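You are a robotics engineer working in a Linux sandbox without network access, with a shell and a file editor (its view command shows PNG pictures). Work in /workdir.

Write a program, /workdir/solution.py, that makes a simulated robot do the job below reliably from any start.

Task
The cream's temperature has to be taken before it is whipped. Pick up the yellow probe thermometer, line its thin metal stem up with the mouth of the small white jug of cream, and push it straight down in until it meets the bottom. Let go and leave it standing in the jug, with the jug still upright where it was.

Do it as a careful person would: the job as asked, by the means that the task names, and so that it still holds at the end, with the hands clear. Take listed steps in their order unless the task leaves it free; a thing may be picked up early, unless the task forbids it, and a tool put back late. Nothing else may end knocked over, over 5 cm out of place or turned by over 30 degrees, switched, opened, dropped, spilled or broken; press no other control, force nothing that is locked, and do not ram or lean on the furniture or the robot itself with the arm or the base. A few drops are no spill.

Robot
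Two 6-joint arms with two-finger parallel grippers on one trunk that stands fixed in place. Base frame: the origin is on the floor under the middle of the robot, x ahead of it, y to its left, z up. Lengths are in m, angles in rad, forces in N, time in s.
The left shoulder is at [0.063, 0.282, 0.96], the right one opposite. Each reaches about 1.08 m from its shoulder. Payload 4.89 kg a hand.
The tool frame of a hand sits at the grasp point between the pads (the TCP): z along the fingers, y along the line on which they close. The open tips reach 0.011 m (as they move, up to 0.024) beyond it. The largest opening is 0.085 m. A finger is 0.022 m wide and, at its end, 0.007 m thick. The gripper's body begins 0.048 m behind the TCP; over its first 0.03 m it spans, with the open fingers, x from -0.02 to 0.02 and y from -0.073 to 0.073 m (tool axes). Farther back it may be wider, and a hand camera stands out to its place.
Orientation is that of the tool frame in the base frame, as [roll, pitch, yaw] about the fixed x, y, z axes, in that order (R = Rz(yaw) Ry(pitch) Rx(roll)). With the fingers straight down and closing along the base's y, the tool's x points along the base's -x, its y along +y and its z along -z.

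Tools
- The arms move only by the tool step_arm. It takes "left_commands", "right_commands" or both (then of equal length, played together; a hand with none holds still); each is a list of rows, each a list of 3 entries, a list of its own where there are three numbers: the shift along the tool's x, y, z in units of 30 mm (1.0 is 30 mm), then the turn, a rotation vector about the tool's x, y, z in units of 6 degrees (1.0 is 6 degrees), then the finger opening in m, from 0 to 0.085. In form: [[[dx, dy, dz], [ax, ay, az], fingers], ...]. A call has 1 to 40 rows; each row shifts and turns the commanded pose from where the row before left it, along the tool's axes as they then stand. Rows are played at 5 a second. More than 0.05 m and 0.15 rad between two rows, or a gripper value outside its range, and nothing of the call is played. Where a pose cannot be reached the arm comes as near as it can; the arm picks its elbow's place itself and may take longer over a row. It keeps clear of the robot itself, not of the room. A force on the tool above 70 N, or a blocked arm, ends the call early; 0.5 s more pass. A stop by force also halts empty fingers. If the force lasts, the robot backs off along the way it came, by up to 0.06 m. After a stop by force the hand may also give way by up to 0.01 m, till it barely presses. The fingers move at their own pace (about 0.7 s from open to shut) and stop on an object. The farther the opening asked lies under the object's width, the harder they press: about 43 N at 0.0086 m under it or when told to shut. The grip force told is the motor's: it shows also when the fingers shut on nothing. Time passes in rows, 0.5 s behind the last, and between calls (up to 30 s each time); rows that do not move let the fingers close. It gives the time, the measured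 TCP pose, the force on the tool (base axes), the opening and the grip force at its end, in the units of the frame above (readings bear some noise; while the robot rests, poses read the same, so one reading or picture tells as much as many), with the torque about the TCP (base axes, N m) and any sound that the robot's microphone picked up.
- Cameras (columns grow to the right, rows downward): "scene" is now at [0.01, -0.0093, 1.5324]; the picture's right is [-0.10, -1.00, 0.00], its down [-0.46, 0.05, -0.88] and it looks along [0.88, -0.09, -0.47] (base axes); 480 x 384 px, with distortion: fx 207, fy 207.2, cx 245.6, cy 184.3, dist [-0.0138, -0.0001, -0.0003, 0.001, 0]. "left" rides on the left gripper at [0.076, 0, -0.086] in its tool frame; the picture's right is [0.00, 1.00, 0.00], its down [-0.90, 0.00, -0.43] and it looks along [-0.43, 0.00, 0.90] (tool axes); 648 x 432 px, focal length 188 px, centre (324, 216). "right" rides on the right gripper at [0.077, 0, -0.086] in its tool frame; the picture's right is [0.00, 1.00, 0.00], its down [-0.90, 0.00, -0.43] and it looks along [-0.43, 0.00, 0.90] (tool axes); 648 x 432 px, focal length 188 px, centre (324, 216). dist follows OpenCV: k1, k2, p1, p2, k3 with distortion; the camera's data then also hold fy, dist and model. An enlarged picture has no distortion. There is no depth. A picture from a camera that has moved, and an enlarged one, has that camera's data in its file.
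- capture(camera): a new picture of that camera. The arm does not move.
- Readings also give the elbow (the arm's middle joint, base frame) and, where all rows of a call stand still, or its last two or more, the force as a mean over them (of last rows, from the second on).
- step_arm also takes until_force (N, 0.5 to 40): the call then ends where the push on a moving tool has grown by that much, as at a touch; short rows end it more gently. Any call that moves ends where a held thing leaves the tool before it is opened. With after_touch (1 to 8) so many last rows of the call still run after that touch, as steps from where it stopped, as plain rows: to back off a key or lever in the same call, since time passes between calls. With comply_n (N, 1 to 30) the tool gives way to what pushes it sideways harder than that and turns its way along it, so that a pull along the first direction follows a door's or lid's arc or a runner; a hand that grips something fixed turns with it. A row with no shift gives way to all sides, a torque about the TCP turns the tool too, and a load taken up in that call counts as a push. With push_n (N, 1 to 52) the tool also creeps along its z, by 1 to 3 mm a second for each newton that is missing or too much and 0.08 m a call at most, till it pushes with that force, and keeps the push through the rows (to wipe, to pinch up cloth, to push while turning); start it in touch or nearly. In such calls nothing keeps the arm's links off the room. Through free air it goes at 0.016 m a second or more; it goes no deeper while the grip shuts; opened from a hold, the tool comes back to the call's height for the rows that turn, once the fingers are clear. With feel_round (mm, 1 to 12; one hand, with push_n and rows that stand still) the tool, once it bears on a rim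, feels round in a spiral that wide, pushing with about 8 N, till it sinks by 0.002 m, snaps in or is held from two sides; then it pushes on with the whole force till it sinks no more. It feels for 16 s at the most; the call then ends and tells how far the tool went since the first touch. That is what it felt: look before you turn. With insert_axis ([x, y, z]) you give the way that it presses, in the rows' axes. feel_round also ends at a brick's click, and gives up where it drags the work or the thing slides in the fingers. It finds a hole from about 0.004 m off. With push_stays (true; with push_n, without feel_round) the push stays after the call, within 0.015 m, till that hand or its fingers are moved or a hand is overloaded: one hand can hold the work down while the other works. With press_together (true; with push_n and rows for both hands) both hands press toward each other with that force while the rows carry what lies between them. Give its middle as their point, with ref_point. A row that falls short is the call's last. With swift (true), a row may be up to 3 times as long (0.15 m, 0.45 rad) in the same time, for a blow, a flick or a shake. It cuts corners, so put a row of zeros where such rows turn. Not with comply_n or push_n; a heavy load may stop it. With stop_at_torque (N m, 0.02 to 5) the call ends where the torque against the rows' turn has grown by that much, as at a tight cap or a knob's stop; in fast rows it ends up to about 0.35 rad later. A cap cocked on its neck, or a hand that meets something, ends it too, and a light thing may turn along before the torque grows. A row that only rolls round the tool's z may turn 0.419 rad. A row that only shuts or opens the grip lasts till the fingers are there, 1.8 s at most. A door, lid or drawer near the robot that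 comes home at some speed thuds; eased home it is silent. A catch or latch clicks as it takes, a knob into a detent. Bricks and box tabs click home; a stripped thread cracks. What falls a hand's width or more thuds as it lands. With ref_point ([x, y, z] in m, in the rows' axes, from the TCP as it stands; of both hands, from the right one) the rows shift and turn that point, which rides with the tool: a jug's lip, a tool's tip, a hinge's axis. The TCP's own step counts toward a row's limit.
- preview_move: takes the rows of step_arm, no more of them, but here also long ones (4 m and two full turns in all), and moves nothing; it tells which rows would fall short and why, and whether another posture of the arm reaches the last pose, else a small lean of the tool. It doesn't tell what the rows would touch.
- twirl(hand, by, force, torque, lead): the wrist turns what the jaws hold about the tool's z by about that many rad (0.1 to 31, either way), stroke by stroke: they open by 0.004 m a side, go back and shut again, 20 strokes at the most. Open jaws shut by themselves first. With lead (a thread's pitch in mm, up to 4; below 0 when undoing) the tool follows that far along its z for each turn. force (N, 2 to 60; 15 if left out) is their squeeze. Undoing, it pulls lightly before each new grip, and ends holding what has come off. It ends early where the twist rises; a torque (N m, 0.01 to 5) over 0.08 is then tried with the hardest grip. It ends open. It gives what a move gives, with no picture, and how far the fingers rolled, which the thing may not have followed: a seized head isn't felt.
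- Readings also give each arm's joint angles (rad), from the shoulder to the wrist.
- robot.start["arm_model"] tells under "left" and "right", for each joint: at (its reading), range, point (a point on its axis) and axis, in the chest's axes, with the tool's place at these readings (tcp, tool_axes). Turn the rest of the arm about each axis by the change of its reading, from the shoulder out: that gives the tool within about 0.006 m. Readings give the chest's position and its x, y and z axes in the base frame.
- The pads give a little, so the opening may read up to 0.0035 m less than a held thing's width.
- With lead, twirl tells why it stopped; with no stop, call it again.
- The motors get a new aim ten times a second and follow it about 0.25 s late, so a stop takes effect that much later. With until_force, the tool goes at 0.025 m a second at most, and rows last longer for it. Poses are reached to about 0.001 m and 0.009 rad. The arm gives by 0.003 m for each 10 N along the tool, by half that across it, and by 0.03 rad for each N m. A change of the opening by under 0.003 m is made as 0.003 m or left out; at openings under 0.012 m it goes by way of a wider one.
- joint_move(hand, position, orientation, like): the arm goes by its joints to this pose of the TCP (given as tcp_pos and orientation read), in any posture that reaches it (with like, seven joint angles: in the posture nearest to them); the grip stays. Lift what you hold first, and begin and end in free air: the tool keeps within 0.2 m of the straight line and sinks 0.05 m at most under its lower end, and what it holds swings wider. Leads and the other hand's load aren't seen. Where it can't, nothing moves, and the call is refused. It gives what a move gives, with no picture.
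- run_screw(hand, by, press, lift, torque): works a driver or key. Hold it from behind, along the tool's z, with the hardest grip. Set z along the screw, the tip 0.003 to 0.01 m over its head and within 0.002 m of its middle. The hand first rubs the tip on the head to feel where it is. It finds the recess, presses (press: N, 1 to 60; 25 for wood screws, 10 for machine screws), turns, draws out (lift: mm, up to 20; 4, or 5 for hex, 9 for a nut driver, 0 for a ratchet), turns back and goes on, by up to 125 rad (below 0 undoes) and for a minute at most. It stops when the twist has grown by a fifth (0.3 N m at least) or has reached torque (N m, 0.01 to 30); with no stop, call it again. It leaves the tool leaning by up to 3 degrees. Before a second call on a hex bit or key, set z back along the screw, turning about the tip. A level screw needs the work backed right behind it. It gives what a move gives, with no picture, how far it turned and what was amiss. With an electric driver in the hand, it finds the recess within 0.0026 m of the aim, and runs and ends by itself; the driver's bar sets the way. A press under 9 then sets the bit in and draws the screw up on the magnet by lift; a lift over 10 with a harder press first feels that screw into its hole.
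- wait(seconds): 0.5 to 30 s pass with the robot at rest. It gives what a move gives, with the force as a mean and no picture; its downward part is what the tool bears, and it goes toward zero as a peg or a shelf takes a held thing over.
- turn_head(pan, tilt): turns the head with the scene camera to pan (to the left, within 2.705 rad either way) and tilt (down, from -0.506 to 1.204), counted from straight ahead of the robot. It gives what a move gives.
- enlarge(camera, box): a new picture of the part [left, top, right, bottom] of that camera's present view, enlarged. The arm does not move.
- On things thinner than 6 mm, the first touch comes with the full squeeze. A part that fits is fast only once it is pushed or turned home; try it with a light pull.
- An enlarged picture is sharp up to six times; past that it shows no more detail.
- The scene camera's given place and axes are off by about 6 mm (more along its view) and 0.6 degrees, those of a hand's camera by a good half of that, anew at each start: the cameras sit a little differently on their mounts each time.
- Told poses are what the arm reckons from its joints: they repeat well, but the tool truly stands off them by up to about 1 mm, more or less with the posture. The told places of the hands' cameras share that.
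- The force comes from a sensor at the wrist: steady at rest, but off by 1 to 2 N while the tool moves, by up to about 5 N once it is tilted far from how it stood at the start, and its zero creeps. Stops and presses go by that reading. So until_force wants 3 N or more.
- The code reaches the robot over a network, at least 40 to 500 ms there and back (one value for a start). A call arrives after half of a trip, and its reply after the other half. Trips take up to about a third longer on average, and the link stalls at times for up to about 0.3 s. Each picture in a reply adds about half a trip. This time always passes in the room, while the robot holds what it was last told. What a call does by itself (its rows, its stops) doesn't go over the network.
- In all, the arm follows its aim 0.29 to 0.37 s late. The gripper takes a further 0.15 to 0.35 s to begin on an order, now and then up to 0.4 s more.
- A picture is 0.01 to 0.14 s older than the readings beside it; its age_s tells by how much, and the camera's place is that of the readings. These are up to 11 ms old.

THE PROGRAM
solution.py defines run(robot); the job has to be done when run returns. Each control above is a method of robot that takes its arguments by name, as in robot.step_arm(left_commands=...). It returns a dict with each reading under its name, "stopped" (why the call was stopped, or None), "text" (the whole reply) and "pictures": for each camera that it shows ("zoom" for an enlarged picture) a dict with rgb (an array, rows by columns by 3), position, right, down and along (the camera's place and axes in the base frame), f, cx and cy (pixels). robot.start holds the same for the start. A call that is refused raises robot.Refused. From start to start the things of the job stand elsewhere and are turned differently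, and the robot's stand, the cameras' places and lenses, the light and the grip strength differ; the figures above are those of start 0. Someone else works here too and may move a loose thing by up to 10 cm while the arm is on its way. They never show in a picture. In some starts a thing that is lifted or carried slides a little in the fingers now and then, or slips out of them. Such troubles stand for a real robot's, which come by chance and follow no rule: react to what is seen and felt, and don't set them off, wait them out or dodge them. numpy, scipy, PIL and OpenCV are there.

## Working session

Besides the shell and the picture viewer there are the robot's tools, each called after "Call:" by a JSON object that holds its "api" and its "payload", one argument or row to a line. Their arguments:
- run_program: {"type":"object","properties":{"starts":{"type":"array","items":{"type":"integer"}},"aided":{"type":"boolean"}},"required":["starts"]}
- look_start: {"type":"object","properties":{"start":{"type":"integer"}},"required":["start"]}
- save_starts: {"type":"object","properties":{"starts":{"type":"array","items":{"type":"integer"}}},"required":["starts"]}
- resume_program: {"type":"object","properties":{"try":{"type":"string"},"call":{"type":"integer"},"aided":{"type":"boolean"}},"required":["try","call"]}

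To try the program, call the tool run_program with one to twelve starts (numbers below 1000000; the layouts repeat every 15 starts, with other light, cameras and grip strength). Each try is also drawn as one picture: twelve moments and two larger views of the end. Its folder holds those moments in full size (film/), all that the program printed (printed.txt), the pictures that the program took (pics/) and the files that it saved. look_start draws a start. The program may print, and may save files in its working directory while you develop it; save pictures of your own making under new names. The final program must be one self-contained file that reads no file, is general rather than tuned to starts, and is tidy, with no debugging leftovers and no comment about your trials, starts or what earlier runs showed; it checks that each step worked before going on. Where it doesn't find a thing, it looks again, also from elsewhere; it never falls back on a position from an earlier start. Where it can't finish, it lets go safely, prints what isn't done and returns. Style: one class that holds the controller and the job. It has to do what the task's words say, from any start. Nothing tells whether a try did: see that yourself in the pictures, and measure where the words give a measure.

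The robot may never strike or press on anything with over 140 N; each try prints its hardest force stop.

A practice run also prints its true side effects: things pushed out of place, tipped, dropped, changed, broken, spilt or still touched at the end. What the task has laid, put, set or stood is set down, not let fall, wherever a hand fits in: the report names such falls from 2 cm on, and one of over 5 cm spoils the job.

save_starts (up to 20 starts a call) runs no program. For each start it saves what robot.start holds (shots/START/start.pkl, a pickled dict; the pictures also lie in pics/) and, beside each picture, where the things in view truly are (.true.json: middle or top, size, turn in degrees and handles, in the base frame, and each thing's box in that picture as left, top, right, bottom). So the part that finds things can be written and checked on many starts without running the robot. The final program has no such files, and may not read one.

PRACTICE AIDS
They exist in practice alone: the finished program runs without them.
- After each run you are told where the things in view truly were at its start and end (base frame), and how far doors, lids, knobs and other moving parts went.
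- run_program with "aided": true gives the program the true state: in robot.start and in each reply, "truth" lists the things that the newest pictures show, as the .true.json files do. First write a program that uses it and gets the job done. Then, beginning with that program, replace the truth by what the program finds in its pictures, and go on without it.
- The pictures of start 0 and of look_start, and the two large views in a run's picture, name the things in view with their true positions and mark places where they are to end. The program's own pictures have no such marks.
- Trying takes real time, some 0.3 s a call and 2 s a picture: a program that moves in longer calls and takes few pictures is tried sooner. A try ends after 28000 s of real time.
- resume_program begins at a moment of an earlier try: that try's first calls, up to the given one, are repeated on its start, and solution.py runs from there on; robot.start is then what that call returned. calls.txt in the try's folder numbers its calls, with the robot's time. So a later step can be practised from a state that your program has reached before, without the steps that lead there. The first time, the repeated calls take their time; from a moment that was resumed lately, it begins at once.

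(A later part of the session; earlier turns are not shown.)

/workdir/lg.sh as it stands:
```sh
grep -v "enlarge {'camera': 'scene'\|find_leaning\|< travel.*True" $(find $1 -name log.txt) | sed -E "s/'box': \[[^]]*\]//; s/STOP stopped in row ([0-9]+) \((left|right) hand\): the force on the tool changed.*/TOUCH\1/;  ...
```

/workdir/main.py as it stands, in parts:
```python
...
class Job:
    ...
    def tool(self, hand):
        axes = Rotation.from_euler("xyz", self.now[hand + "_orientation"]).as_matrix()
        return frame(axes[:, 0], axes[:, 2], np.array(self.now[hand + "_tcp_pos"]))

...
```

Call:
{"api": "run_program", "payload": {
  "starts": [15,16,17,18,19,20,21,22,23,24,25,26],
  "aided": true
}}

```text
start 15: the program ran to its end; ended at 80 s after 49 calls; force stops 0; side effects: none; picture: runs/026_start15/film.png
truly, at the start (base frame, m): probe thermometer middle [0.812, -0.224, 0.882], turned -122.0 degrees; cream jug top [0.7, 0.273, 0.874], turned -122.0 degrees; jug of cream middle [0.712, 0.292, 0.925], turned -122.0 degrees
truly, at the end (base frame, m): probe thermometer middle [0.721, 0.304, 0.982], turned -126.0 degrees; cream jug top [0.698, 0.271, 0.874], turned -122.0 degrees; cream whipper whisk middle [0.801, -0.478, 1.192], turned to 0.0 degrees (shut 0.0, open 360.0)
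truly, parts that move: cream whipper whisk turns from 0 (shut) to 360 (open) degrees: 0 at the start, 0 to 0 on the way, 0 at the end; cream whipper head turns from 0 (shut) to 55 (open) degrees: 55 at the start, 55 to 55 on the way, 55 at the end
Done: the thermometer stands on the bottom of the jug, resting against its rim.
calls 49 picks 1 drags 0 lays 0 pushes 1

start 16: the program ran to its end; ended at 230 s after 123 calls; force stops 0; side effects: none; picture: runs/026_start16/film.png
truly, at the start (base frame, m): probe thermometer middle [0.902, 0.005, 0.882], turned 175.0 degrees; cream jug top [0.801, 0.14, 0.874], turned 137.0 degrees; jug of cream middle [0.818, 0.124, 0.925], turned 137.0 degrees
truly, at the end (base frame, m): probe thermometer middle [0.811, 0.174, 0.982], turned -105.0 degrees; cream jug top [0.799, 0.135, 0.874], turned 136.0 degrees
truly, parts that move: cream whipper whisk turns from 0 (shut) to 360 (open) degrees: 0 at the start, 0 to 0 on the way, 0 at the end; cream whipper head turns from 0 (shut) to 55 (open) degrees: 55 at the start, 55 to 55 on the way, 55 at the end
Done: the thermometer stands on the bottom of the jug, resting against its rim.
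calls 123 picks 4 drags 0 lays 1 pushes 1

start 17: the program ran to its end; ended at 86 s after 53 calls; force stops 0; side effects: none; picture: runs/026_start17/film.png
truly, at the start (base frame, m): probe thermometer middle [0.761, -0.113, 0.882], turned -125.0 degrees; cream jug top [0.704, 0.249, 0.874], turned 147.0 degrees; jug of cream middle [0.723, 0.236, 0.925], turned 147.0 degrees; sugar dredger middle [0.908, -0.15, 0.917], turned -90.0 degrees
truly, at the end (base frame, m): probe thermometer middle [0.73, 0.279, 0.982], turned -127.0 degrees; cream jug top [0.704, 0.249, 0.874], turned 147.0 degrees; cream whipper whisk middle [0.751, -0.528, 1.192], turned to 0.0 degrees (shut 0.0, open 360.0)
truly, parts that move: cream whipper whisk turns from 0 (shut) to 360 (open) degrees: 0 at the start, 0 to 0 on the way, 0 at the end
Done: the thermometer stands on the bottom of the jug, resting against its rim.
calls 53 picks 1 drags 0 lays 0 pushes 1

start 18: the program ran to its end; ended at 164 s after 98 calls; force stops 0; side effects: none; picture: runs/026_start18/film.png
truly, at the start (base frame, m): probe thermometer middle [0.755, -0.072, 0.882], turned -86.0 degrees; jug of cream middle [0.872, 0.147, 0.925], turned -107.0 degrees
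truly, at the end (base frame, m): probe thermometer middle [0.873, 0.151, 0.982], turned -109.0 degrees
truly, parts that move: cream whipper whisk turns from 0 (shut) to 360 (open) degrees: 0 at the start, 0 to 0 on the way, 0 at the end
Done: the thermometer stands on the bottom of the jug, resting against its rim.
calls 98 picks 3 drags 0 lays 1 pushes 1

start 19: the program ran to its end; ended at 162 s after 88 calls; force stops 0; side effects: none; picture: runs/026_start19/film.png
truly, at the start (base frame, m): probe thermometer middle [0.857, 0.043, 0.882], turned 108.0 degrees; cream jug top [0.799, 0.291, 0.874], turned 28.0 degrees; jug of cream middle [0.779, 0.28, 0.925], turned 28.0 degrees; cream whipper whisk middle [0.751, -0.478, 1.192], turned to 0.0 degrees (shut 0.0, open 360.0)
truly, at the end (base frame, m): probe thermometer middle [0.831, 0.266, 0.983], turned 134.0 degrees; cream jug top [0.799, 0.291, 0.874], turned 28.0 degrees; cream whipper whisk middle [0.751, -0.478, 1.192], turned to 0.0 degrees (shut 0.0, open 360.0)
truly, parts that move: cream whipper whisk turns from 0 (shut) to 360 (open) degrees: 0 at the start, 0 to 0 on the way, 0 at the end
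Done: the thermometer stands on the bottom of the jug, resting against its rim.
calls 88 picks 2 drags 0 lays 1 pushes 1

start 20: the program ran to its end; ended at 96 s after 52 calls; force stops 0; side effects: none; picture: runs/026_start20/film.png
truly, at the start (base frame, m): probe thermometer middle [0.945, -0.091, 0.882], turned -63.0 degrees; cream jug top [0.741, -0.009, 0.874], turned -131.0 degrees; jug of cream middle [0.756, 0.008, 0.925], turned -131.0 degrees; whipper bowl middle [0.893, -0.443, 0.969], turned -90.0 degrees
truly, at the end (base frame, m): probe thermometer middle [0.701, -0.009, 0.983], turned 1.0 degrees; cream jug top [0.741, -0.009, 0.874], turned -131.0 degrees
truly, parts that move: cream whipper whisk turns from 0 (shut) to 360 (open) degrees: 0 at the start, 0 to 0 on the way, 0 at the end
Done: the thermometer stands on the bottom of the jug, resting against its rim.
calls 52 picks 2 drags 0 lays 0 pushes 1

start 21: the program ran to its end; ended at 84 s after 49 calls; force stops 0; side effects: none; picture: runs/026_start21/film.png
truly, at the start (base frame, m): probe thermometer middle [0.935, -0.229, 0.882], turned -57.0 degrees; cream jug top [0.786, 0.258, 0.874], turned -134.0 degrees; jug of cream middle [0.802, 0.275, 0.925], turned -134.0 degrees
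truly, at the end (base frame, m): probe thermometer middle [0.81, 0.226, 0.982], turned 127.0 degrees; cream jug top [0.786, 0.258, 0.874], turned -134.0 degrees
truly, parts that move: cream whipper whisk turns from 0 (shut) to 360 (open) degrees: 0 at the start, 0 to 0 on the way, 0 at the end; cream whipper head turns from 0 (shut) to 55 (open) degrees: 55 at the start, 55 to 55 on the way, 55 at the end
Done: the thermometer stands on the bottom of the jug, resting against its rim.
calls 49 picks 1 drags 0 lays 0 pushes 1

start 22: the program ran to its end; ended at 386 s after 195 calls; force stops 0; side effects: none; picture: runs/026_start22/film.png
truly, at the start (base frame, m): probe thermometer middle [0.79, 0.155, 0.882], turned -115.0 degrees; cream jug top [0.966, 0.21, 0.874], turned -52.0 degrees
truly, at the end (base frame, m): probe thermometer middle [0.989, 0.241, 0.983], turned -127.0 degrees; cream jug top [0.965, 0.209, 0.874], turned -52.0 degrees; cream whipper whisk middle [0.801, -0.428, 1.192], turned to 0.0 degrees (shut 0.0, open 360.0)
truly, parts that move: cream whipper whisk turns from 0 (shut) to 360 (open) degrees: 0 at the start, 0 to 0 on the way, 0 at the end
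Done: the thermometer stands on the bottom of the jug, resting against its rim.
calls 195 picks 7 drags 0 lays 1 pushes 1

start 23: the program ran to its end; ended at 91 s after 56 calls; force stops 0; side effects: none; picture: runs/026_start23/film.png
truly, at the start (base frame, m): probe thermometer middle [0.788, 0.184, 0.882], turned 132.0 degrees; cream jug top [0.958, 0.396, 0.874], turned -26.0 degrees
truly, at the end (base frame, m): probe thermometer middle [0.993, 0.393, 0.983], turned -172.0 degrees; cream jug top [0.952, 0.394, 0.874], turned -27.0 degrees
Done: the thermometer stands on the bottom of the jug, resting against its rim.
calls 56 picks 1 drags 0 lays 0 pushes 1

start 24: the program ran to its end; ended at 90 s after 53 calls; force stops 0; side effects: none; picture: runs/026_start24/film.png
truly, at the start (base frame, m): probe thermometer middle [0.857, -0.195, 0.882], turned -40.0 degrees; cream jug top [0.773, 0.039, 0.874], turned 93.0 degrees; cream whipper whisk middle [0.801, -0.428, 1.192], turned to 0.0 degrees (shut 0.0, open 360.0); jug of cream middle [0.774, 0.016, 0.925], turned 93.0 degrees; whipper bowl middle [0.843, -0.443, 0.969], turned -90.0 degrees
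truly, at the end (base frame, m): probe thermometer middle [0.802, 0.059, 0.982], turned -149.0 degrees; cream jug top [0.768, 0.037, 0.874], turned 93.0 degrees; cream whipper whisk middle [0.801, -0.428, 1.192], turned to 0.0 degrees (shut 0.0, open 360.0)
truly, parts that move: cream whipper whisk turns from 0 (shut) to 360 (open) degrees: 0 at the start, 0 to 0 on the way, 0 at the end; cream whipper head turns from 0 (shut) to 55 (open) degrees: 55 at the start, 55 to 55 on the way, 55 at the end
Done: the thermometer stands on the bottom of the jug, resting against its rim.
calls 53 picks 1 drags 0 lays 0 pushes 1

start 25: the program ran to its end; ended at 131 s after 54 calls; force stops 0; side effects: none; picture: runs/026_start25/film.png
truly, at the start (base frame, m): probe thermometer middle [0.772, -0.211, 0.882], turned -14.0 degrees; cream jug top [0.867, 0.072, 0.874], turned 152.0 degrees; cream whipper whisk middle [0.801, -0.478, 1.192], turned to 0.0 degrees (shut 0.0, open 360.0)
truly, at the end (base frame, m): probe thermometer middle [0.877, 0.036, 0.982], turned 113.0 degrees; cream jug top [0.866, 0.074, 0.874], turned 152.0 degrees; cream whipper whisk middle [0.801, -0.478, 1.192], turned to 0.0 degrees (shut 0.0, open 360.0)
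truly, parts that move: cream whipper whisk turns from 0 (shut) to 360 (open) degrees: 0 at the start, 0 to 0 on the way, 0 at the end
Done: the thermometer stands on the bottom of the jug, resting against its rim.
calls 54 picks 2 drags 0 lays 0 pushes 1

start 26: the program ran to its end; ended at 268 s after 128 calls; force stops 0; side effects: none; picture: runs/026_start26/film.png
truly, at the start (base frame, m): probe thermometer middle [0.837, -0.09, 0.882], turned -144.0 degrees; cream jug top [1.013, 0.143, 0.874], turned -121.0 degrees; cream whipper whisk middle [0.801, -0.428, 1.192], turned to 0.0 degrees (shut 0.0, open 360.0)
truly, at the end (base frame, m): probe thermometer middle [1.002, 0.105, 0.982], turned 68.0 degrees; cream jug top [1.013, 0.143, 0.874], turned -121.0 degrees; cream whipper whisk middle [0.801, -0.428, 1.192], turned to 0.0 degrees (shut 0.0, open 360.0)
truly, parts that move: cream whipper whisk turns from 0 (shut) to 360 (open) degrees: 0 at the start, 0 to 0 on the way, 0 at the end
Done: the thermometer stands on the bottom of the jug, resting against its rim.
calls 128 picks 4 drags 0 lays 2 pushes 1
```

```bash
cd /workdir && cat > seq.sh <<'EOF'
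for d in "$@"; do echo "== $d"; sh lg.sh $d 250 | grep "STOP\|< pick_up\|< push_in\|< line_up\|< rest_on\|< take_stock\|seen_grip  = None\|feel_counter  = False\|learn_grip  = False\|< lift_out\|< drag\|< lay" | sed 's/^ *//; s/ *([0-9.]*s) *//; s/  = /=/; s/< //; s/#.*STOP.*left the tool.*/SLIP/; s/ *$//' | cut -c1-50 | tr '\n' '|' ; echo; done
EOF
sh seq.sh runs/026*; sh lg.sh runs/026_start22 170 | grep -v "stem_sign\|0.0340\|0.1150\|check_grip  = True\|capture\|0.93 0.1" | cut -c1-140 | head -120
```

```text
== runs/026_start15
take_stock=False|pick_up=True|line_up=4.0579|push_in=True|rest_on_rim=None|take_stock=True|
== runs/026_start16
take_stock=False|pick_up=False|take_stock=False|pick_up=True|seen_grip=None|lay_down=None|take_stock=False|SLIP|pick_up=False|take_stock=False|pick_up=True|line_up=4.1888|push_in=True|rest_on_rim=None|take_stock=True|
== runs/026_start17
take_stock=False|pick_up=True|line_up=4.0579|push_in=True|rest_on_rim=None|take_stock=True|
== runs/026_start18
take_stock=False|pick_up=False|take_stock=False|pick_up=True|lay_down=None|take_stock=False|pick_up=True|line_up=4.0579|push_in=True|rest_on_rim=None|take_stock=True|
== runs/026_start19
take_stock=False|pick_up=True|lay_down=None|take_stock=False|pick_up=True|line_up=3.9270|push_in=True|rest_on_rim=None|take_stock=True|
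== runs/026_start20
take_stock=False|pick_up=False|pick_up=True|line_up=1.5708|push_in=True|rest_on_rim=None|take_stock=True|
== runs/026_start21
take_stock=False|seen_grip=None|pick_up=True|line_up=3.7961|push_in=True|rest_on_rim=None|take_stock=True|
== runs/026_start22
take_stock=False|seen_grip=None|learn_grip=False  grip P[-0.0330 -0.0000 0.0287|x |pick_up=False|take_stock=False|learn_grip=False  grip P[-0.0329 0.0000 0.0292|x 0|pick_up=False|take_stock=False|seen_grip=None|learn_grip=False  grip P[-0.0318 0.0000 0.0329|x 0|pick_up=False|take_stock=False|SLIP|pick_up=False|take_stock=False|SLIP|pick_up=False|take_stock=False|pick_up=True|lay_down=None|take_stock=False|pick_up=True|line_up=3.7961|push_in=True|rest_on_rim=None|take_stock=True|
== runs/026_start23
take_stock=False|pick_up=True|line_up=3.2725|push_in=True|rest_on_rim=None|take_stock=True|
== runs/026_start24
take_stock=False|pick_up=True|line_up=3.6652|push_in=True|rest_on_rim=None|take_stock=True|
== runs/026_start25
take_stock=False|pick_up=False|pick_up=True|line_up=3.5343|push_in=True|rest_on_rim=None|take_stock=True|
== runs/026_start26
take_stock=False|pick_up=False|pick_up=True|lay_down=None|take_stock=False|pick_up=True|line_up=None|lay_down=None|take_stock=False|pick_up=True|line_up=2.7489|push_in=True|rest_on_rim=None|take_stock=True|
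#1 turn_head {'pan': 0.0, 'tilt': 0.58} TH [0.79, 0.155, 0.882] yaw -115.0 tilt 0 ft [0.87, 0.894] ; JUG [0.966, 0.21, 0.874]
#2 t=3.7 left 7 rows -> [0.3802 0.4297 1.2   ] F[ 0.1 -0.1 -0.4] op 0.0851 
#3 t=6.9 right 11 rows -> [ 0.3802 -0.4297  1.2004] F[-0.5  0.2  0. ] op 0.0851 
> take_stock ()
  < find_lying  = (P[0.8253 0.2244 0.8820|x 0.442 0.897 0.000|z 0.00 0.00 1.00], 0.9803)  
  < find_lying  = (P[0.8241 0.2243 0.8820|x 0.453 0.892 0.000|z 0.00 0.00 1.00], 0.9518)  
  < find_lying  = (P[0.8238 0.2241 0.8820|x 0.448 0.894 0.000|z 0.00 0.00 1.00], 0.9565)  
  < find_lying  = (P[0.8236 0.2237 0.8820|x 0.454 0.891 0.000|z 0.00 0.00 1.00], 0.9639)  
  < find_lying  = (P[0.8235 0.2236 0.8820|x 0.451 0.892 0.000|z 0.00 0.00 1.00], 0.9676)  
  > measure_jug (pic)
    #9 t=16.9 left 25 rows -> [0.9422 0.2274 1.1217] F[0.5 0.4 1.6] op 0.0851 
    #10 enlarge left TH [0.79, 0.155, 0.882] yaw -115.0 tilt 0 ft [0.87, 0.894] ; JUG [0.966, 0.21, 0.874]
    < find_rim ((0.0430, 0.1100), [0.9767 0.2193 0.98  ]) = ([0.9663 0.2087 0.98  ], 0.7803)  
  < measure_jug  = None (1.2s) 
  > measure_probe ()
    #11 t=21.0 left 7 rows -> [0.8277 0.2238 1.0281] F[0.7 0.4 0.8] op 0.0851 
    #12 enlarge left TH [0.79, 0.155, 0.882] yaw -115.0 tilt 0 ft [0.87, 0.894] ; JUG [0.966, 0.21, 0.874]
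    < find_lying  = (P[0.8200 0.2119 0.8820|x 0.421 0.907 0.000|z 0.00 0.00 1.00], 0.9780)  
    < find_lying  = (P[0.8212 0.2144 0.8820|x 0.432 0.902 0.000|z 0.00 0.00 1.00], 0.8699)  
  < measure_probe  = None  
< take_stock  = False (3.1s) 
< plan_grasp  = (left, P[-0.0329 -0.0000 0.0288|x 0.940 0.000 -0.342|z -0.34 0.00 -0.94], False)  
> pick_up (left, P[-0.0329 -0.0000 0.0288|x 0.940 0.000 -0.342|z -0.34 0.00 -0.94])
  #13 t=26.6 left 17 rows -> [0.7921 0.1531 0.9632] F[-0.1 -1.   0.6] op 0.0552 
  #14 enlarge left TH [0.79, 0.155, 0.882] yaw -115.0 tilt 0 ft [0.87, 0.894] ; JUG [0.966, 0.21, 0.874]
  < find_lying  = (P[0.8206 0.2117 0.8820|x 0.425 0.905 0.000|z 0.00 0.00 1.00], 0.9639)  
  < find_lying  = (P[0.8307 0.2342 0.8820|x 0.425 0.905 0.000|z 0.00 0.00 1.00], 0.8051)  
  #15 t=28.4 left 1 rows -> [0.7941 0.1566 0.9537] F[ 0.  -1.2  1. ] op 0.0552 
  #16 t=31.5 left 10 rows -> [0.8031 0.1728 0.9034] F[-0.3 -1.2  0.7] op 0.0552 
  #17 t=34.1 left 11 rows -> [0.8031 0.1739 0.8925] F[-0.1 -1.2  1.5] op 0.0552 TOUCH8
  #18 t=35.5 left 2 rows -> [0.803  0.1749 0.8976] F[ 0.  -1.1  0. ] op 0.0552 
  < feel_counter  = True  
  #19 enlarge left TH [0.79, 0.155, 0.882] yaw -115.0 tilt 0 ft [0.87, 0.894] ; JUG [0.966, 0.21, 0.874]
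  #20 t=38.2 left 3 rows -> [0.8029 0.1748 0.8976] F[ 0.3 -1.   0.2] op 0.0240 
  #21 enlarge left TH [0.793, 0.154, 0.882] yaw -115.0 tilt 0 ft [0.87, 0.894] ; JUG [0.966, 0.21, 0.874]
  #22 enlarge left TH [0.793, 0.154, 0.882] yaw -115.0 tilt 0 ft [0.87, 0.894] ; JUG [0.966, 0.21, 0.874]
  < seen_grip  = None  
  < learn_grip  = False  grip P[-0.0330 -0.0000 0.0287|x 0.939 0.000 -0.345|z -0.34 0.00 -0.94]
  #23 t=41.2 left 3 rows -> [0.8029 0.1748 0.8976] F[ 0.2 -1.   0.1] op 0.0285 
  #24 t=43.0 left 3 rows -> [0.8029 0.1748 0.8976] F[-0.1 -1.1  0.1] op 0.0344 
  #25 t=45.0 left 3 rows -> [0.8029 0.1748 0.8976] F[ 0.1 -1.1  0. ] op 0.0552 
  #26 t=47.6 left 8 rows -> [0.7929 0.1523 0.9633] F[ 0.  -0.8  0.2] op 0.0552 
< pick_up  = False (0.8s) 
> take_stock ()
  #27 t=53.4 left 23 rows -> [0.3802 0.4314 1.1992] F[ 0.2 -0.1  0.4] op 0.0851 
  < find_lying  = (P[0.8204 0.2138 0.8820|x 0.432 0.902 0.000|z 0.00 0.00 1.00], 0.9806)  
  < find_lying  = (P[0.8198 0.2157 0.8820|x 0.440 0.898 0.000|z 0.00 0.00 1.00], 0.9345)  
  < find_lying  = (P[0.8196 0.2161 0.8820|x 0.430 0.903 0.000|z 0.00 0.00 1.00], 0.9422)  
  < find_lying  = (P[0.8179 0.2123 0.8820|x 0.439 0.898 0.000|z 0.00 0.00 1.00], 0.9514)  
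  < find_lying  = (P[0.8176 0.2120 0.8820|x 0.434 0.901 0.000|z 0.00 0.00 1.00], 0.9559)  
  > measure_probe ()
    #33 t=63.3 left 22 rows -> [0.8218 0.2115 1.0275] F[-0.5  0.5  0.7] op 0.0851 
    #34 enlarge left TH [0.793, 0.154, 0.882] yaw -115.0 tilt 0 ft [0.87, 0.894] ; JUG [0.966, 0.21, 0.874]
    < find_lying  = (P[0.8216 0.2110 0.8820|x 0.410 0.912 0.000|z 0.00 0.00 1.00], 0.9736)  
    < find_lying  = (P[0.8216 0.2143 0.8820|x 0.416 0.909 0.000|z 0.00 0.00 1.00], 0.9298)  
  < measure_probe  = None  
< take_stock  = False (2.5s) 
< plan_grasp  = (left, P[-0.0329 -0.0000 0.0288|x 0.940 0.000 -0.342|z -0.34 0.00 -0.94], False)  
> pick_up (left, P[-0.0329 -0.0000 0.0288|x 0.940 0.000 -0.342|z -0.34 0.00 -0.94])
  #35 t=69.0 left 18 rows -> [0.7955 0.1517 0.9635] F[-0.1 -0.8  0.7] op 0.0552 
  #36 enlarge left TH [0.793, 0.154, 0.882] yaw -115.0 tilt 0 ft [0.87, 0.894] ; JUG [0.966, 0.21, 0.874]
  < find_lying  = (P[0.8230 0.2116 0.8820|x 0.409 0.912 0.000|z 0.00 0.00 1.00], 0.9649)  
  < find_lying  = (P[0.8329 0.2342 0.8820|x 0.415 0.910 0.000|z 0.00 0.00 1.00], 0.8039)  
  #37 t=70.8 left 1 rows -> [0.7976 0.1564 0.9536] F[ 0.  -0.9  1.1] op 0.0552 
  #38 t=74.0 left 10 rows -> [0.8062 0.1728 0.9027] F[-0.2 -1.1  0.7] op 0.0552 
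  #39 t=76.6 left 11 rows -> [0.8065 0.1732 0.8925] F[-0.3 -1.1  1.5] op 0.0552 TOUCH9
  #40 t=78.0 left 2 rows -> [0.8063 0.1742 0.8978] F[-0.2 -1.5  0.5] op 0.0552 
  < feel_counter  = True  
  #41 enlarge left TH [0.793, 0.154, 0.882] yaw -115.0 tilt 0 ft [0.87, 0.894] ; JUG [0.966, 0.21, 0.874]
  #42 t=80.7 left 3 rows -> [0.8064 0.1742 0.8981] F[-0.1 -1.6  0.2] op 0.0240 
  #43 enlarge left TH [0.797, 0.153, 0.882] yaw -113.0 tilt 0 ft [0.87, 0.894] ; JUG [0.966, 0.21, 0.874]
  #44 enlarge left TH [0.797, 0.153, 0.882] yaw -113.0 tilt 0 ft [0.87, 0.894] ; JUG [0.966, 0.21, 0.874]
  < seen_grip  = P[-0.0241 -0.0042 0.0043|x 0.972 0.000 0.234|z 0.23 -0.00 -0.97]  
  < learn_grip  = False  grip P[-0.0329 0.0000 0.0292|x 0.939 -0.000 -0.344|z -0.34 -0.00 -0.94]
  #45 t=84.0 left 3 rows -> [0.8064 0.1741 0.8981] F[-0.1 -1.3  0.5] op 0.0285 
  #46 t=86.0 left 3 rows -> [0.8063 0.1741 0.8981] F[ 0.  -1.4  0.3] op 0.0344 
  #47 t=88.1 left 3 rows -> [0.8064 0.1741 0.8981] F[-0.1 -1.3  0.3] op 0.0552 
  #48 t=90.5 left 7 rows -> [0.7964 0.1526 0.964 ] F[ 0.5 -1.   0.3] op 0.0552 
< pick_up  = False (0.8s) 
> take_stock ()
  #49 t=96.6 left 24 rows -> [0.3798 0.4319 1.1967] F[ 0.  -0.3  0.1] op 0.0851 
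  < find_lying  = (P[0.8227 0.2128 0.8820|x 0.411 0.912 0.000|z 0.00 0.00 1.00], 0.9828)  
  < find_lying  = (P[0.8226 0.2161 0.8820|x 0.414 0.910 0.000|z 0.00 0.00 1.00], 0.9294)  
  < find_lying  = (P[0.8225 0.2165 0.8820|x 0.405 0.914 0.000|z 0.00 0.00 1.00], 0.9356)  
  < find_lying  = (P[0.8203 0.2113 0.8820|x 0.422 0.906 0.000|z 0.00 0.00 1.00], 0.9495)  
  < find_lying  = (P[0.8201 0.2111 0.8820|x 0.416 0.909 0.000|z 0.00 0.00 1.00], 0.9536)  
  > measure_probe ()
    #55 t=106.5 left 22 rows -> [0.8241 0.2111 1.0288] F[-0.1  0.6  1. ] op 0.0851 
    #56 enlarge left TH [0.797, 0.153, 0.882] yaw -113.0 tilt 0 ft [0.87, 0.894] ; JUG [0.966, 0.21, 0.874]
    < find_lying  = (P[0.8238 0.2100 0.8820|x 0.389 0.921 0.000|z 0.00 0.00 1.00], 0.9749)  
    < find_lying  = (P[0.8238 0.2134 0.8820|x 0.392 0.920 0.000|z 0.00 0.00 1.00], 0.9375)  
  < measure_probe  = None  
< take_stock  = False (2.6s) 
< plan_grasp  = (left, P[-0.0317 -0.0000 0.0324|x 0.906 0.000 -0.423|z -0.42 0.00 -0.91], False)  
> pick_up (left, P[-0.0317 -0.0000 0.0324|x 0.906 0.000 -0.423|z -0.42 0.00 -0.91])
  #57 t=112.2 left 18 rows -> [0.7956 0.1435 0.9615] F[-0.3 -1.   1.1] op 0.0552 
  #58 enlarge left TH [0.797, 0.153, 0.882] yaw -113.0 tilt 0 ft [0.87, 0.894] ; JUG [0.966, 0.21, 0.874]
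  < find_lying  = (P[0.8245 0.2098 0.8820|x 0.393 0.919 0.000|z 0.00 0.00 1.00], 0.9422)  
  < find_lying  = (P[0.8373 0.2357 0.8820|x 0.430 0.903 0.000|z 0.00 0.00 1.00], 0.7397)  
  #59 t=113.9 left 1 rows -> [0.7981 0.1477 0.9527] F[ 0.  -1.6  1.2] op 0.0552 
  #60 t=117.1 left 10 rows -> [0.8073 0.1691 0.9027] F[ 0.  -1.5  1.1] op 0.0552 
  #61 t=119.5 left 11 rows -> [0.8079 0.1697 0.8928] F[-0.6 -1.   2.3] op 0.0552 TOUCH8
  #62 t=121.1 left 2 rows -> [0.8079 0.1705 0.8986] F[-0.4 -1.2  0.4] op 0.0552 
  < feel_counter  = True  
  #63 enlarge left TH [0.797, 0.153, 0.882] yaw -113.0 tilt 0 ft [0.87, 0.894] ; JUG [0.966, 0.21, 0.874]
  #64 t=123.8 left 3 rows -> [0.8079 0.1704 0.8984] F[-0.2 -1.1  0.7] op 0.0240 
  #65 enlarge left TH [0.8, 0.152, 0.882] yaw -112.0 tilt 0 ft [0.87, 0.894] ; JUG [0.966, 0.21, 0.874]
  #66 enlarge left TH [0.8, 0.152, 0.882] yaw -112.0 tilt 0 ft [0.87, 0.894] ; JUG [0.966, 0.21, 0.874]
  < seen_grip  = None  
  < learn_grip  = False  grip P[-0.0318 0.0000 0.0329|x 0.906 0.000 -0.422|z -0.42 -0.00 -0.91]
  #67 t=127.1 left 3 rows -> [0.8079 0.1705 0.8984] F[-0.3 -0.9  0.7] op 0.0285 
  #68 t=129.1 left 3 rows -> [0.8079 0.1704 0.8984] F[-0.2 -1.2  0.6] op 0.0344 
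  #69 t=131.2 left 3 rows -> [0.8079 0.1705 0.8984] F[-0.2 -1.1  0.7] op 0.0552 
  #70 t=133.8 left 8 rows -> [0.7959 0.1437 0.9616] F[-0.4 -0.7  0.5] op 0.0552 
< pick_up  = False (0.8s) 
> take_stock ()
  #71 t=139.7 left 23 rows -> [0.3818 0.4302 1.2021] F[0.2 0.3 0.3] op 0.0851 
  < find_lying  = (P[0.8244 0.2123 0.8820|x 0.393 0.920 0.000|z 0.00 0.00 1.00], 0.9816)  
  < find_lying  = (P[0.8241 0.2149 0.8820|x 0.399 0.917 0.000|z 0.00 0.00 1.00], 0.9326)  
  < find_lying  = (P[0.8241 0.2155 0.8820|x 0.387 0.922 0.000|z 0.00 0.00 1.00], 0.9401)  
```

```bash
cd /workdir && wc -l main.py && sed -n 1,400p main.py
```

```text
1135 main.py
"""Stand the probe thermometer in the jug of cream.

The head camera surveys the counter and the hand cameras take the close looks.
One hand picks the thermometer up by its handle, turns it upright, pushes it
straight down to the bottom of the jug and eases it against the rim before
letting go, since it would topple the jug if it fell over by itself.  Where no
hand can do both the pick and the push, the thermometer is first laid down at a
handier place.

Poses are 4 x 4 matrices, singly or in stacks.  The thermometer's own frame sits
in the middle of its handle, with x toward the tip and y between the two faces
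that the pads hold.  A "grip" is the thermometer's pose in the tool frame.
"""
import itertools

import cv2
import numpy as np
from scipy.optimize import least_squares
from scipy.spatial.transform import Rotation

UP = np.array([0.0, 0.0, 1.0])
HANDS = ("left", "right")
SIDE = {"left": -1.0, "right": 1.0}

# The robot's links, m.
SHOULDER = {"left": np.array([0.06, 0.42, 0.96]), "right": np.array([0.06, -0.42, 0.96])}
UPPER_ARM, FOREARM, WRIST_ASIDE, WRIST, HAND = 0.425, 0.392, 0.134, 0.1, 0.242
FINGER_TIP, FINGER_HALF_WIDTH = 0.0235, 0.011
BODY_SLOPE = 0.72  # the gripper's body fills its camera's view below this slope
WIDE, AJAR, SHUT = 0.085, 0.055, 0.0

# Sizes of the things, m.  Round ones are (radius of the rim, height of the rim).
COUNTER_HEIGHT = 0.87
HANDLE_LENGTH, HANDLE_WIDTH, HANDLE_BEVEL, GROOVE_AT, TIP_AT = 0.13, 0.024, 0.004, 0.03, 0.195
JUG, DREDGER, BOWL = (0.043, 0.11), (0.034, 0.095), (0.115, 0.167)
WHISK, BASE = (0.09, 0.55), (0.135, 0.03)  # the whipper above and below its bowl
JUG_FLOOR, JUG_WITH_HANDLE = 0.004, 0.085
REST_FOOT, REST_LEAN = 0.033, np.radians(33.0)  # tip at the wall, stem at the opposite rim

HOVER = 0.03      # of the tip over the rim
STAND_OFF = 0.07  # of the fingers before a grasp and after a release
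TOUCH = 4.0       # N
USABLE = 0.25     # least ease (see Job.ease) of a pose that is used


def unit(v):
    return v / np.linalg.norm(v, axis=-1, keepdims=True)


def dot(a, b):
    return (a * b).sum(-1)


def level(heading):
    """Horizontal unit vectors."""
    return np.stack([np.cos(heading), np.sin(heading), np.zeros_like(heading)], -1)


def frame(x, z, origin):
    x, z, origin = np.broadcast_arrays(x, z, origin)
    pose = np.zeros(x.shape[:-1] + (4, 4))
    pose[..., :3, :] = np.stack([x, np.cross(z, x), z, origin], -1)
    pose[..., 3, 3] = 1.0
    return pose


def shifted(pose, by):
    """The pose moved by a vector of its parent frame."""
    return frame(pose[..., :3, 0], pose[..., :3, 2], pose[..., :3, 3] + by)


def backed(pose, by):
    """The tool pose drawn back along its fingers."""
    return shifted(pose, -by * pose[..., :3, 2])


def carry(pose, points):
    """Points of a frame, seen from its parent."""
    return points @ np.swapaxes(pose[..., :3, :3], -1, -2) + pose[..., None, :3, 3]


def difference(a, b):
    """Shift and rotation vector from pose a to pose b, in the axes of a."""
    step = np.linalg.inv(a) @ b
    return step[:3, 3], Rotation.from_matrix(step[:3, :3]).as_rotvec()


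def near(a, b, metres, degrees):
    shift, turn = difference(a, b)
    return np.linalg.norm(shift) < metres and np.linalg.norm(turn) < np.radians(degrees)


def corners(middle, reach):
    """Of a box that has this reach to either side of its middle."""
    return middle + np.array(list(itertools.product((-1, 1), repeat=3))) * reach


def hull(pixels):
    return pixels[cv2.convexHull(pixels.astype(np.float32), returnPoints=False)[:, 0]]


def outward(polygon):
    """Normals of the sides of a hull."""
    return unit((np.roll(polygon, -1, 0) - polygon)[:, ::-1] * [1, -1])


def outside(polygon, pixels):
    """How far pixels lie outside a hull; below 0 inside."""
    return (pixels @ outward(polygon).T - dot(polygon, outward(polygon))).max(1)


def walk(polygon, count=200):
    """Evenly spaced points round a hull, and its normals there."""
    ring = np.vstack([polygon, polygon[:1]])
    walked = np.concatenate([[0], np.cumsum(np.linalg.norm(np.diff(ring, axis=0), axis=1))])
    stops = np.linspace(0, walked[-1], count, endpoint=False)
    points = np.column_stack([np.interp(stops, walked, ring[:, k]) for k in (0, 1)])
    return points, outward(polygon)[np.searchsorted(walked, stops, "right") - 1]


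def common_area(*hulls):
    common = hulls[0].astype(np.float32)
    for other in hulls[1:]:
        area, common = cv2.intersectConvexConvex(common, other.astype(np.float32))
        if area < 1:
            return 0.0
    return cv2.contourArea(common)


def sample(image, pixels):
    return cv2.remap(image, pixels.astype(np.float32), None, cv2.INTER_LINEAR, borderMode=cv2.BORDER_REPLICATE)


class Job:
    """The controller and the job.  A RuntimeError means that the job cannot go on."""

    def __init__(self, robot):
        self.robot = robot
        self.now = robot.start
        self.fingers = {hand: WIDE for hand in HANDS}
        self.lens = dict(robot.start["pictures"])
        self.mount = {hand: np.linalg.inv(self.tool(hand)) @ self.eye_of(self.lens[hand]) for hand in HANDS}
        self.head_fix, self.hand_fix = np.eye(3), {hand: np.eye(4) for hand in HANDS}
        self.counter = COUNTER_HEIGHT
        self.jug = self.dredger = self.bowl = None  # middles of their rims
        self.probe = None                           # pose of the thermometer while no hand has it
        self.probe_seen = False                     # a hand's camera has shown it there since it was last touched
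        self.holder = self.grip = None
        self.left_standing = None                   # its pose when it was let go in the jug, pushed home
        self.misses = 0
        self.random = np.random.default_rng(0)

    # ------------------------------------------------------------------ arm model

    @staticmethod
    def joints_for(hand, pose):
        """Joint angles, elbow up, for tool poses; NaN where they are out of reach."""
        side, x, z = SIDE[hand], pose[..., :3, 0], pose[..., :3, 2]
        wrist = pose[..., :3, 3] - HAND * z - SHOULDER[hand]
        with np.errstate(invalid="ignore", divide="ignore"):
            heading = (np.arctan2(wrist[..., 1], wrist[..., 0])
                       - np.arcsin(side * WRIST_ASIDE / np.hypot(wrist[..., 0], wrist[..., 1])))
            ahead, across = level(heading), level(heading + np.pi / 2)
            link = unit(np.cross(z, across))
            out, up = dot(wrist - WRIST * link, ahead), (wrist - WRIST * link)[..., 2]
            elbow = np.arccos((out ** 2 + up ** 2 - UPPER_ARM ** 2 - FOREARM ** 2) / (2 * UPPER_ARM * FOREARM))
            lift = np.arctan2(out, up) - np.arctan2(FOREARM * np.sin(elbow), UPPER_ARM + FOREARM * np.cos(elbow))
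            pitch = lift + elbow + np.pi / 2 - np.arctan2(dot(link, ahead), link[..., 2])
            swing = np.arccos(side * dot(z, across))
            roll = side * np.arctan2(-dot(x, np.cross(z, link)), -dot(x, link))
        return np.stack([side * heading, lift, elbow, pitch, swing, roll], -1)

    @staticmethod
    def posture(hand, joints):
        """The tool pose at these joint angles, and balls (middles, radii) that fill the arm and hand."""
        side = SIDE[hand]
        _, lift, elbow, pitch, swing, roll = np.moveaxis(joints[..., None], -2, 0)
        ahead, across = level(side * joints[..., 0]), level(side * joints[..., 0] + np.pi / 2)

        def slope(angle):
            return np.sin(angle) * ahead + np.cos(angle) * UP

        link = slope(lift + elbow - pitch + np.pi / 2)
        bend = SHOULDER[hand] + UPPER_ARM * slope(lift)
        cuff = bend + FOREARM * slope(lift + elbow)
        knuckle = cuff + side * WRIST_ASIDE * across
        z = side * np.cos(swing) * across + np.sin(swing) * np.cross(across, link)
        x = -np.cos(roll) * link - np.sin(side * roll) * np.cross(z, link)
        tool = frame(x, z, knuckle + WRIST * link + HAND * z)
        arm = ([bend + t * (cuff - bend) for t in (0.3, 0.55, 0.7, 0.85)]
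               + [cuff + side * t * across for t in (-0.012, 0.04, 0.09)]
               + [knuckle + t * link for t in (-0.02, 0.03, 0.065)])
        gripper = np.array([[0, 0, -0.262, 0.045], [0, 0, -0.21, 0.045], [0, 0, -0.16, 0.045],
                            [0, 0, -0.115, 0.045], [-0.04, 0, -0.115, 0.025], [0.076, 0, -0.095, 0.022],
                            [0, 0.04, -0.075, 0.028], [0, -0.04, -0.075, 0.028],
                            [0, 0.04, -0.04, 0.02], [0, -0.04, -0.04, 0.02],
                            [0, 0.028, 0.005, 0.015], [0, -0.028, 0.005, 0.015]])
        middles = np.concatenate([np.stack(arm, -2), carry(tool, gripper[:, :3])], -2)
        return tool, middles, np.concatenate([np.full(len(arm), 0.045), gripper[:, 3]])

    def columns(self):
        """Upright cylinders (x, y, radius, top) round the things that must not be touched."""
        found = []
        if self.jug is not None:
            found.append([*self.jug[:2], JUG_WITH_HANDLE, self.jug[2]])
        if self.dredger is not None:
            found.append([*self.dredger[:2], DREDGER[0] + 0.005, self.dredger[2]])
        if self.bowl is not None:
            found += [[*self.bowl[:2], radius, self.counter + height] for radius, height in (WHISK, BOWL, BASE)]
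        return found

    def clearance(self, middles, radii, columns):
        """Room between balls and the columns or the bounds of the working space."""
        x, y, z = np.moveaxis(middles, -1, 0)
        side_bound = 0.585 if self.jug is None else max(0.585, self.jug[1] + 0.13)
        room = np.minimum(np.maximum(side_bound - y, 0.1 - x), np.maximum(1.53 - z, 0.8 - x))
        for cx, cy, radius, top in columns:
            aside, above = np.hypot(x - cx, y - cy) - radius, z - top
            outside = np.hypot(np.maximum(aside, 0), np.maximum(above, 0))
            room = np.minimum(room, np.where(outside > 0, outside, np.maximum(aside, above)))
        return room - radii

    def ease(self, hand, joints, grip=None, working=False):
        """How well the arm can stand at these angles: 1 with room to spare, 0 or less not at all.

        With a grip the thermometer in the hand counts too.  A working hand may have its
        fingers on the counter.
        """
        tool, middles, radii = self.posture(hand, joints)
        columns = self.columns()
        for probe in (self.probe, self.left_standing):
            if probe is not None and not working:
                columns += [[x, y, 0.015, z + 0.015] for x, y, z in carry(probe, self.spine())]
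        if grip is not None:
            middles = np.concatenate([middles, carry(tool @ grip, self.spine())], -2)
            radii = np.concatenate([radii, np.where(self.spine()[:, 0] < HANDLE_LENGTH / 2, 0.015, 0.003)])
        over_counter = np.maximum(middles[..., 2] - self.counter, 0.55 - middles[..., 0]) - radii
        if working:
            over_counter = over_counter[..., radii > 0.021]
        room = np.minimum(self.clearance(middles, radii, columns).min(-1), over_counter.min(-1))
        _, _, elbow, pitch, swing, roll = np.moveaxis(joints, -1, 0)
        margins = [room / 0.05, (elbow - 0.08) / 0.5, (2.8 - elbow) / 0.2, (4.7 - pitch) / 0.3, (pitch + 1.1) / 0.3,
                   (np.sin(swing) - 0.3) / 0.3, (3.02 - np.abs(roll)) / 0.2, np.ones_like(room)]
        return np.nan_to_num(np.min(margins, 0), nan=-9.0)

    def work_ease(self, hand, *poses):
        """The least ease over tool poses that the hand passes in straight moves, one after the other."""
        joints = [self.joints_for(hand, pose) for pose in poses]
        least = self.ease(hand, joints[0], working=True)
        for before, after in zip(joints, joints[1:]):
            least = np.minimum(least, self.ease(hand, after, working=True))
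            least = np.where(np.abs(after - before)[..., 5] > np.pi, -9.0, least)
        return least

    @staticmethod
    def spine():
        """Points along the thermometer, in its own frame."""
        return np.linspace(-0.055, TIP_AT, 9)[:, None] * [1.0, 0.0, 0.0]

    # ------------------------------------------------------------------ moving

    def tool(self, hand):
        axes = Rotation.from_euler("xyz", self.now[hand + "_orientation"]).as_matrix()
        return frame(axes[:, 0], axes[:, 2], np.array(self.now[hand + "_tcp_pos"]))

    def play(self, hand, poses, **options):
        """Lead the tool through these poses.  False where the move was stopped."""
        rows = []
        for before, after in zip([self.tool(hand), *poses], poses):
            shift, turn = difference(before, after)
            rows.append([(shift / 0.03).tolist(), (turn / np.radians(6)).tolist(), self.fingers[hand]])
        for part in np.array_split(np.arange(len(rows)), (len(rows) + 39) // 40):
            self.now = self.robot.step_arm(**{hand + "_commands": [rows[i] for i in part]}, **options)
            if self.now["stopped"]:
                return False
        return True

    def straight(self, hand, goal, step=0.02, **options):
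        start = self.tool(hand)
        shift, turn = difference(start, goal)
        count = int(max(np.linalg.norm(shift) / step, np.linalg.norm(turn) / 0.06)) + 1
        shares = np.arange(1, count + 1)[:, None] / count
        axes = Rotation.from_rotvec(shares * turn).as_matrix()
        return self.play(hand, start @ frame(axes[..., 0], axes[..., 2], shares * shift), **options)

    def travel(self, hand, goal):
        """Go to a tool pose on a curve of the joints that keeps clear of everything known."""
        grip = self.grip if self.holder == hand else None
        start, end = self.joints_for(hand, self.tool(hand)), self.joints_for(hand, goal)
        if np.isnan(start).any():
            start = np.delete(self.now[hand + "_joint angles"], 2)

        def curve(bends, shares):
            t = shares[:, None]
            return start + t * (end - start) + 4 * t * (1 - t) * ((1 - t) * bends[..., :1, :] + t * bends[..., 1:, :])

        shares = np.linspace(0, 1, 33)
        wanted = np.interp(shares, [0, 0.25, 0.75, 1], [self.ease(hand, start, grip), 1, 1, self.ease(hand, end, grip)])
        best = np.zeros((2, 6))
        for spread in (0.3, 0.2, 0.1, 0.05):
            bends = best + self.random.normal(0, spread, (250, 2, 6)) * self.random.random((250, 1, 1))
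            bends[0] = best
            joints = curve(bends, shares)
            lack = np.maximum(wanted - self.ease(hand, joints, grip), 0).max(-1)
            cost = 3 * lack + 0.3 * np.linalg.norm(bends, axis=(1, 2))
            if grip is not None:
                load = (self.posture(hand, joints)[0] @ grip)[..., :3, 3]
                cost += 8 * np.maximum(self.front() - load[..., 0], 0).mean(-1) + 2 * load[..., 2].mean(-1)
            best = bends[cost.argmin()]
        if self.ease(hand, curve(best, shares), grip).min() < min(0.1, wanted[0] - 0.1):
            return False

        fine = np.linspace(0, 1, 400)
        poses = self.posture(hand, curve(best, fine))[0]
        moved = np.linalg.norm(np.diff(poses[:, :3, 3], axis=0), axis=1)
        turned = np.linalg.norm(np.diff(poses[:, :3, :3], axis=0), axis=(1, 2)) / np.sqrt(2)
        rows = np.concatenate([[0], np.cumsum(np.maximum(moved / 0.035, turned / 0.11))])
        count = int(1.25 * rows[-1]) + 2
        pace = np.cumsum(np.minimum(np.minimum(np.arange(1, count + 1), np.arange(count, 0, -1)), 3))
        return self.play(hand, self.posture(hand, curve(best, np.interp(pace / pace[-1] * rows[-1], rows, fine)))[0])

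    def set_fingers(self, hand, opening):
        self.fingers[hand] = opening
        self.now = self.robot.step_arm(**{hand + "_commands": [[[0, 0, 0], [0, 0, 0], opening]] * 3})

    @staticmethod
    def rest_pose(hand):
        """Drawn back, out of the head camera's view and the other arm's way."""
        return frame(level(np.pi), -UP, np.array([0.38, -0.43 * SIDE[hand], 1.2]))

    def park(self, hand):
        if near(self.tool(hand), self.rest_pose(hand), 0.03, 10):
            return
        self.fingers[hand] = WIDE
        if not self.travel(hand, self.rest_pose(hand)):
            self.straight(hand, shifted(backed(self.tool(hand), 0.03), 0.04 * UP), until_force=10)
            if not self.travel(hand, self.rest_pose(hand)):
                raise RuntimeError(f"the {hand} arm found no clear way back")

    # ------------------------------------------------------------------ cameras

    @staticmethod
    def eye_of(picture):
        return frame(unit(np.array(picture["right"])), unit(np.array(picture["along"])), np.array(picture["position"]))

    def eye(self, camera):
        """The camera's pose, with what has been learnt about the error of its mount."""
        if camera in HANDS:
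            fix = self.hand_fix[camera] if camera == self.holder else np.eye(4)
            return self.tool(camera) @ fix @ self.mount[camera]
        pose = self.eye_of(self.lens[camera])
        pose[:3, :3] = self.head_fix @ pose[:3, :3]
        return pose

    @staticmethod
    def project(picture, points):
        seen = (points - picture["eye"][:3, 3]) @ picture["eye"][:3, :3]
        return seen[..., :2] / np.maximum(seen[..., 2:], 0.01) * picture["f"] + [picture["cx"], picture["cy"]]

    @staticmethod
    def onto_level(picture, pixels, height):
        slopes = (pixels - [picture["cx"], picture["cy"]]) / picture["f"]
        rays = np.concatenate([slopes, np.ones_like(slopes[..., :1])], -1) @ picture["eye"][:3, :3].T
        return picture["eye"][:3, 3] + rays * (height - picture["eye"][2, 3]) / np.minimum(rays[..., 2:], -0.01)

    def view(self, camera, points):
        """An enlarged picture that takes in these points."""
        lens = dict(self.lens[camera], eye=self.eye(camera))
        full = np.array(lens["rgb"].shape[1::-1], float)
        pixels = self.project(lens, points)
        low, high = np.clip(pixels.min(0), 0, full), np.clip(pixels.max(0), 0, full)
        size = full * np.clip(((high - low) / full).max(), 1 / 6, 0.9)
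        corner = np.clip((low + high - size) / 2, 0, full - size)
        box = [int(v) for v in (*corner, *(corner + size))]
        picture = self.robot.enlarge(camera=camera, box=box)["pictures"]["zoom"]
        return dict(picture, eye=self.eye(camera), window=self.window(picture, camera in HANDS))

    @staticmethod
    def window(picture, from_hand):
        """The hull of the part of a picture that the gripper's body doesn't hide."""
        bottom, right = np.array(picture["rgb"].shape[:2]) - 1.0
        if from_hand:
            bottom = np.clip(picture["cy"] + BODY_SLOPE * picture["f"], 1.0, bottom)
        return hull(np.array([[0, 0], [right, 0], [right, bottom], [0, bottom]]))

    def panorama(self):
        """The whole counter from the head, put together from enlarged pictures."""
        tiles = [self.view("scene", corners([0.93, y, self.counter + 0.08], [0.28, 0.13, 0.09]))
                 for y in (0.36, 0.04, -0.28, -0.55)]
        f = max(tile["f"] for tile in tiles)
        size = np.array(tiles[0]["rgb"].shape[1::-1])
        boxes = np.array([(np.array([[0, 0], size]) - [t["cx"], t["cy"]]) * f / t["f"] for t in tiles])
        low, high = boxes[:, 0].min(0), boxes[:, 1].max(0)
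        rgb = np.zeros((*(high - low).astype(int)[::-1], 3), np.uint8)
        for tile, (corner, _) in zip(tiles, boxes):
            placing = np.column_stack([np.eye(2) * f / tile["f"], corner - low])
            cv2.warpAffine(tile["rgb"], placing, rgb.shape[1::-1], rgb, borderMode=cv2.BORDER_TRANSPARENT)
        picture = {"rgb": rgb, "f": f, "cx": -low[0], "cy": -low[1], "eye": tiles[0]["eye"]}
        return dict(picture, window=self.window(picture, False))
```

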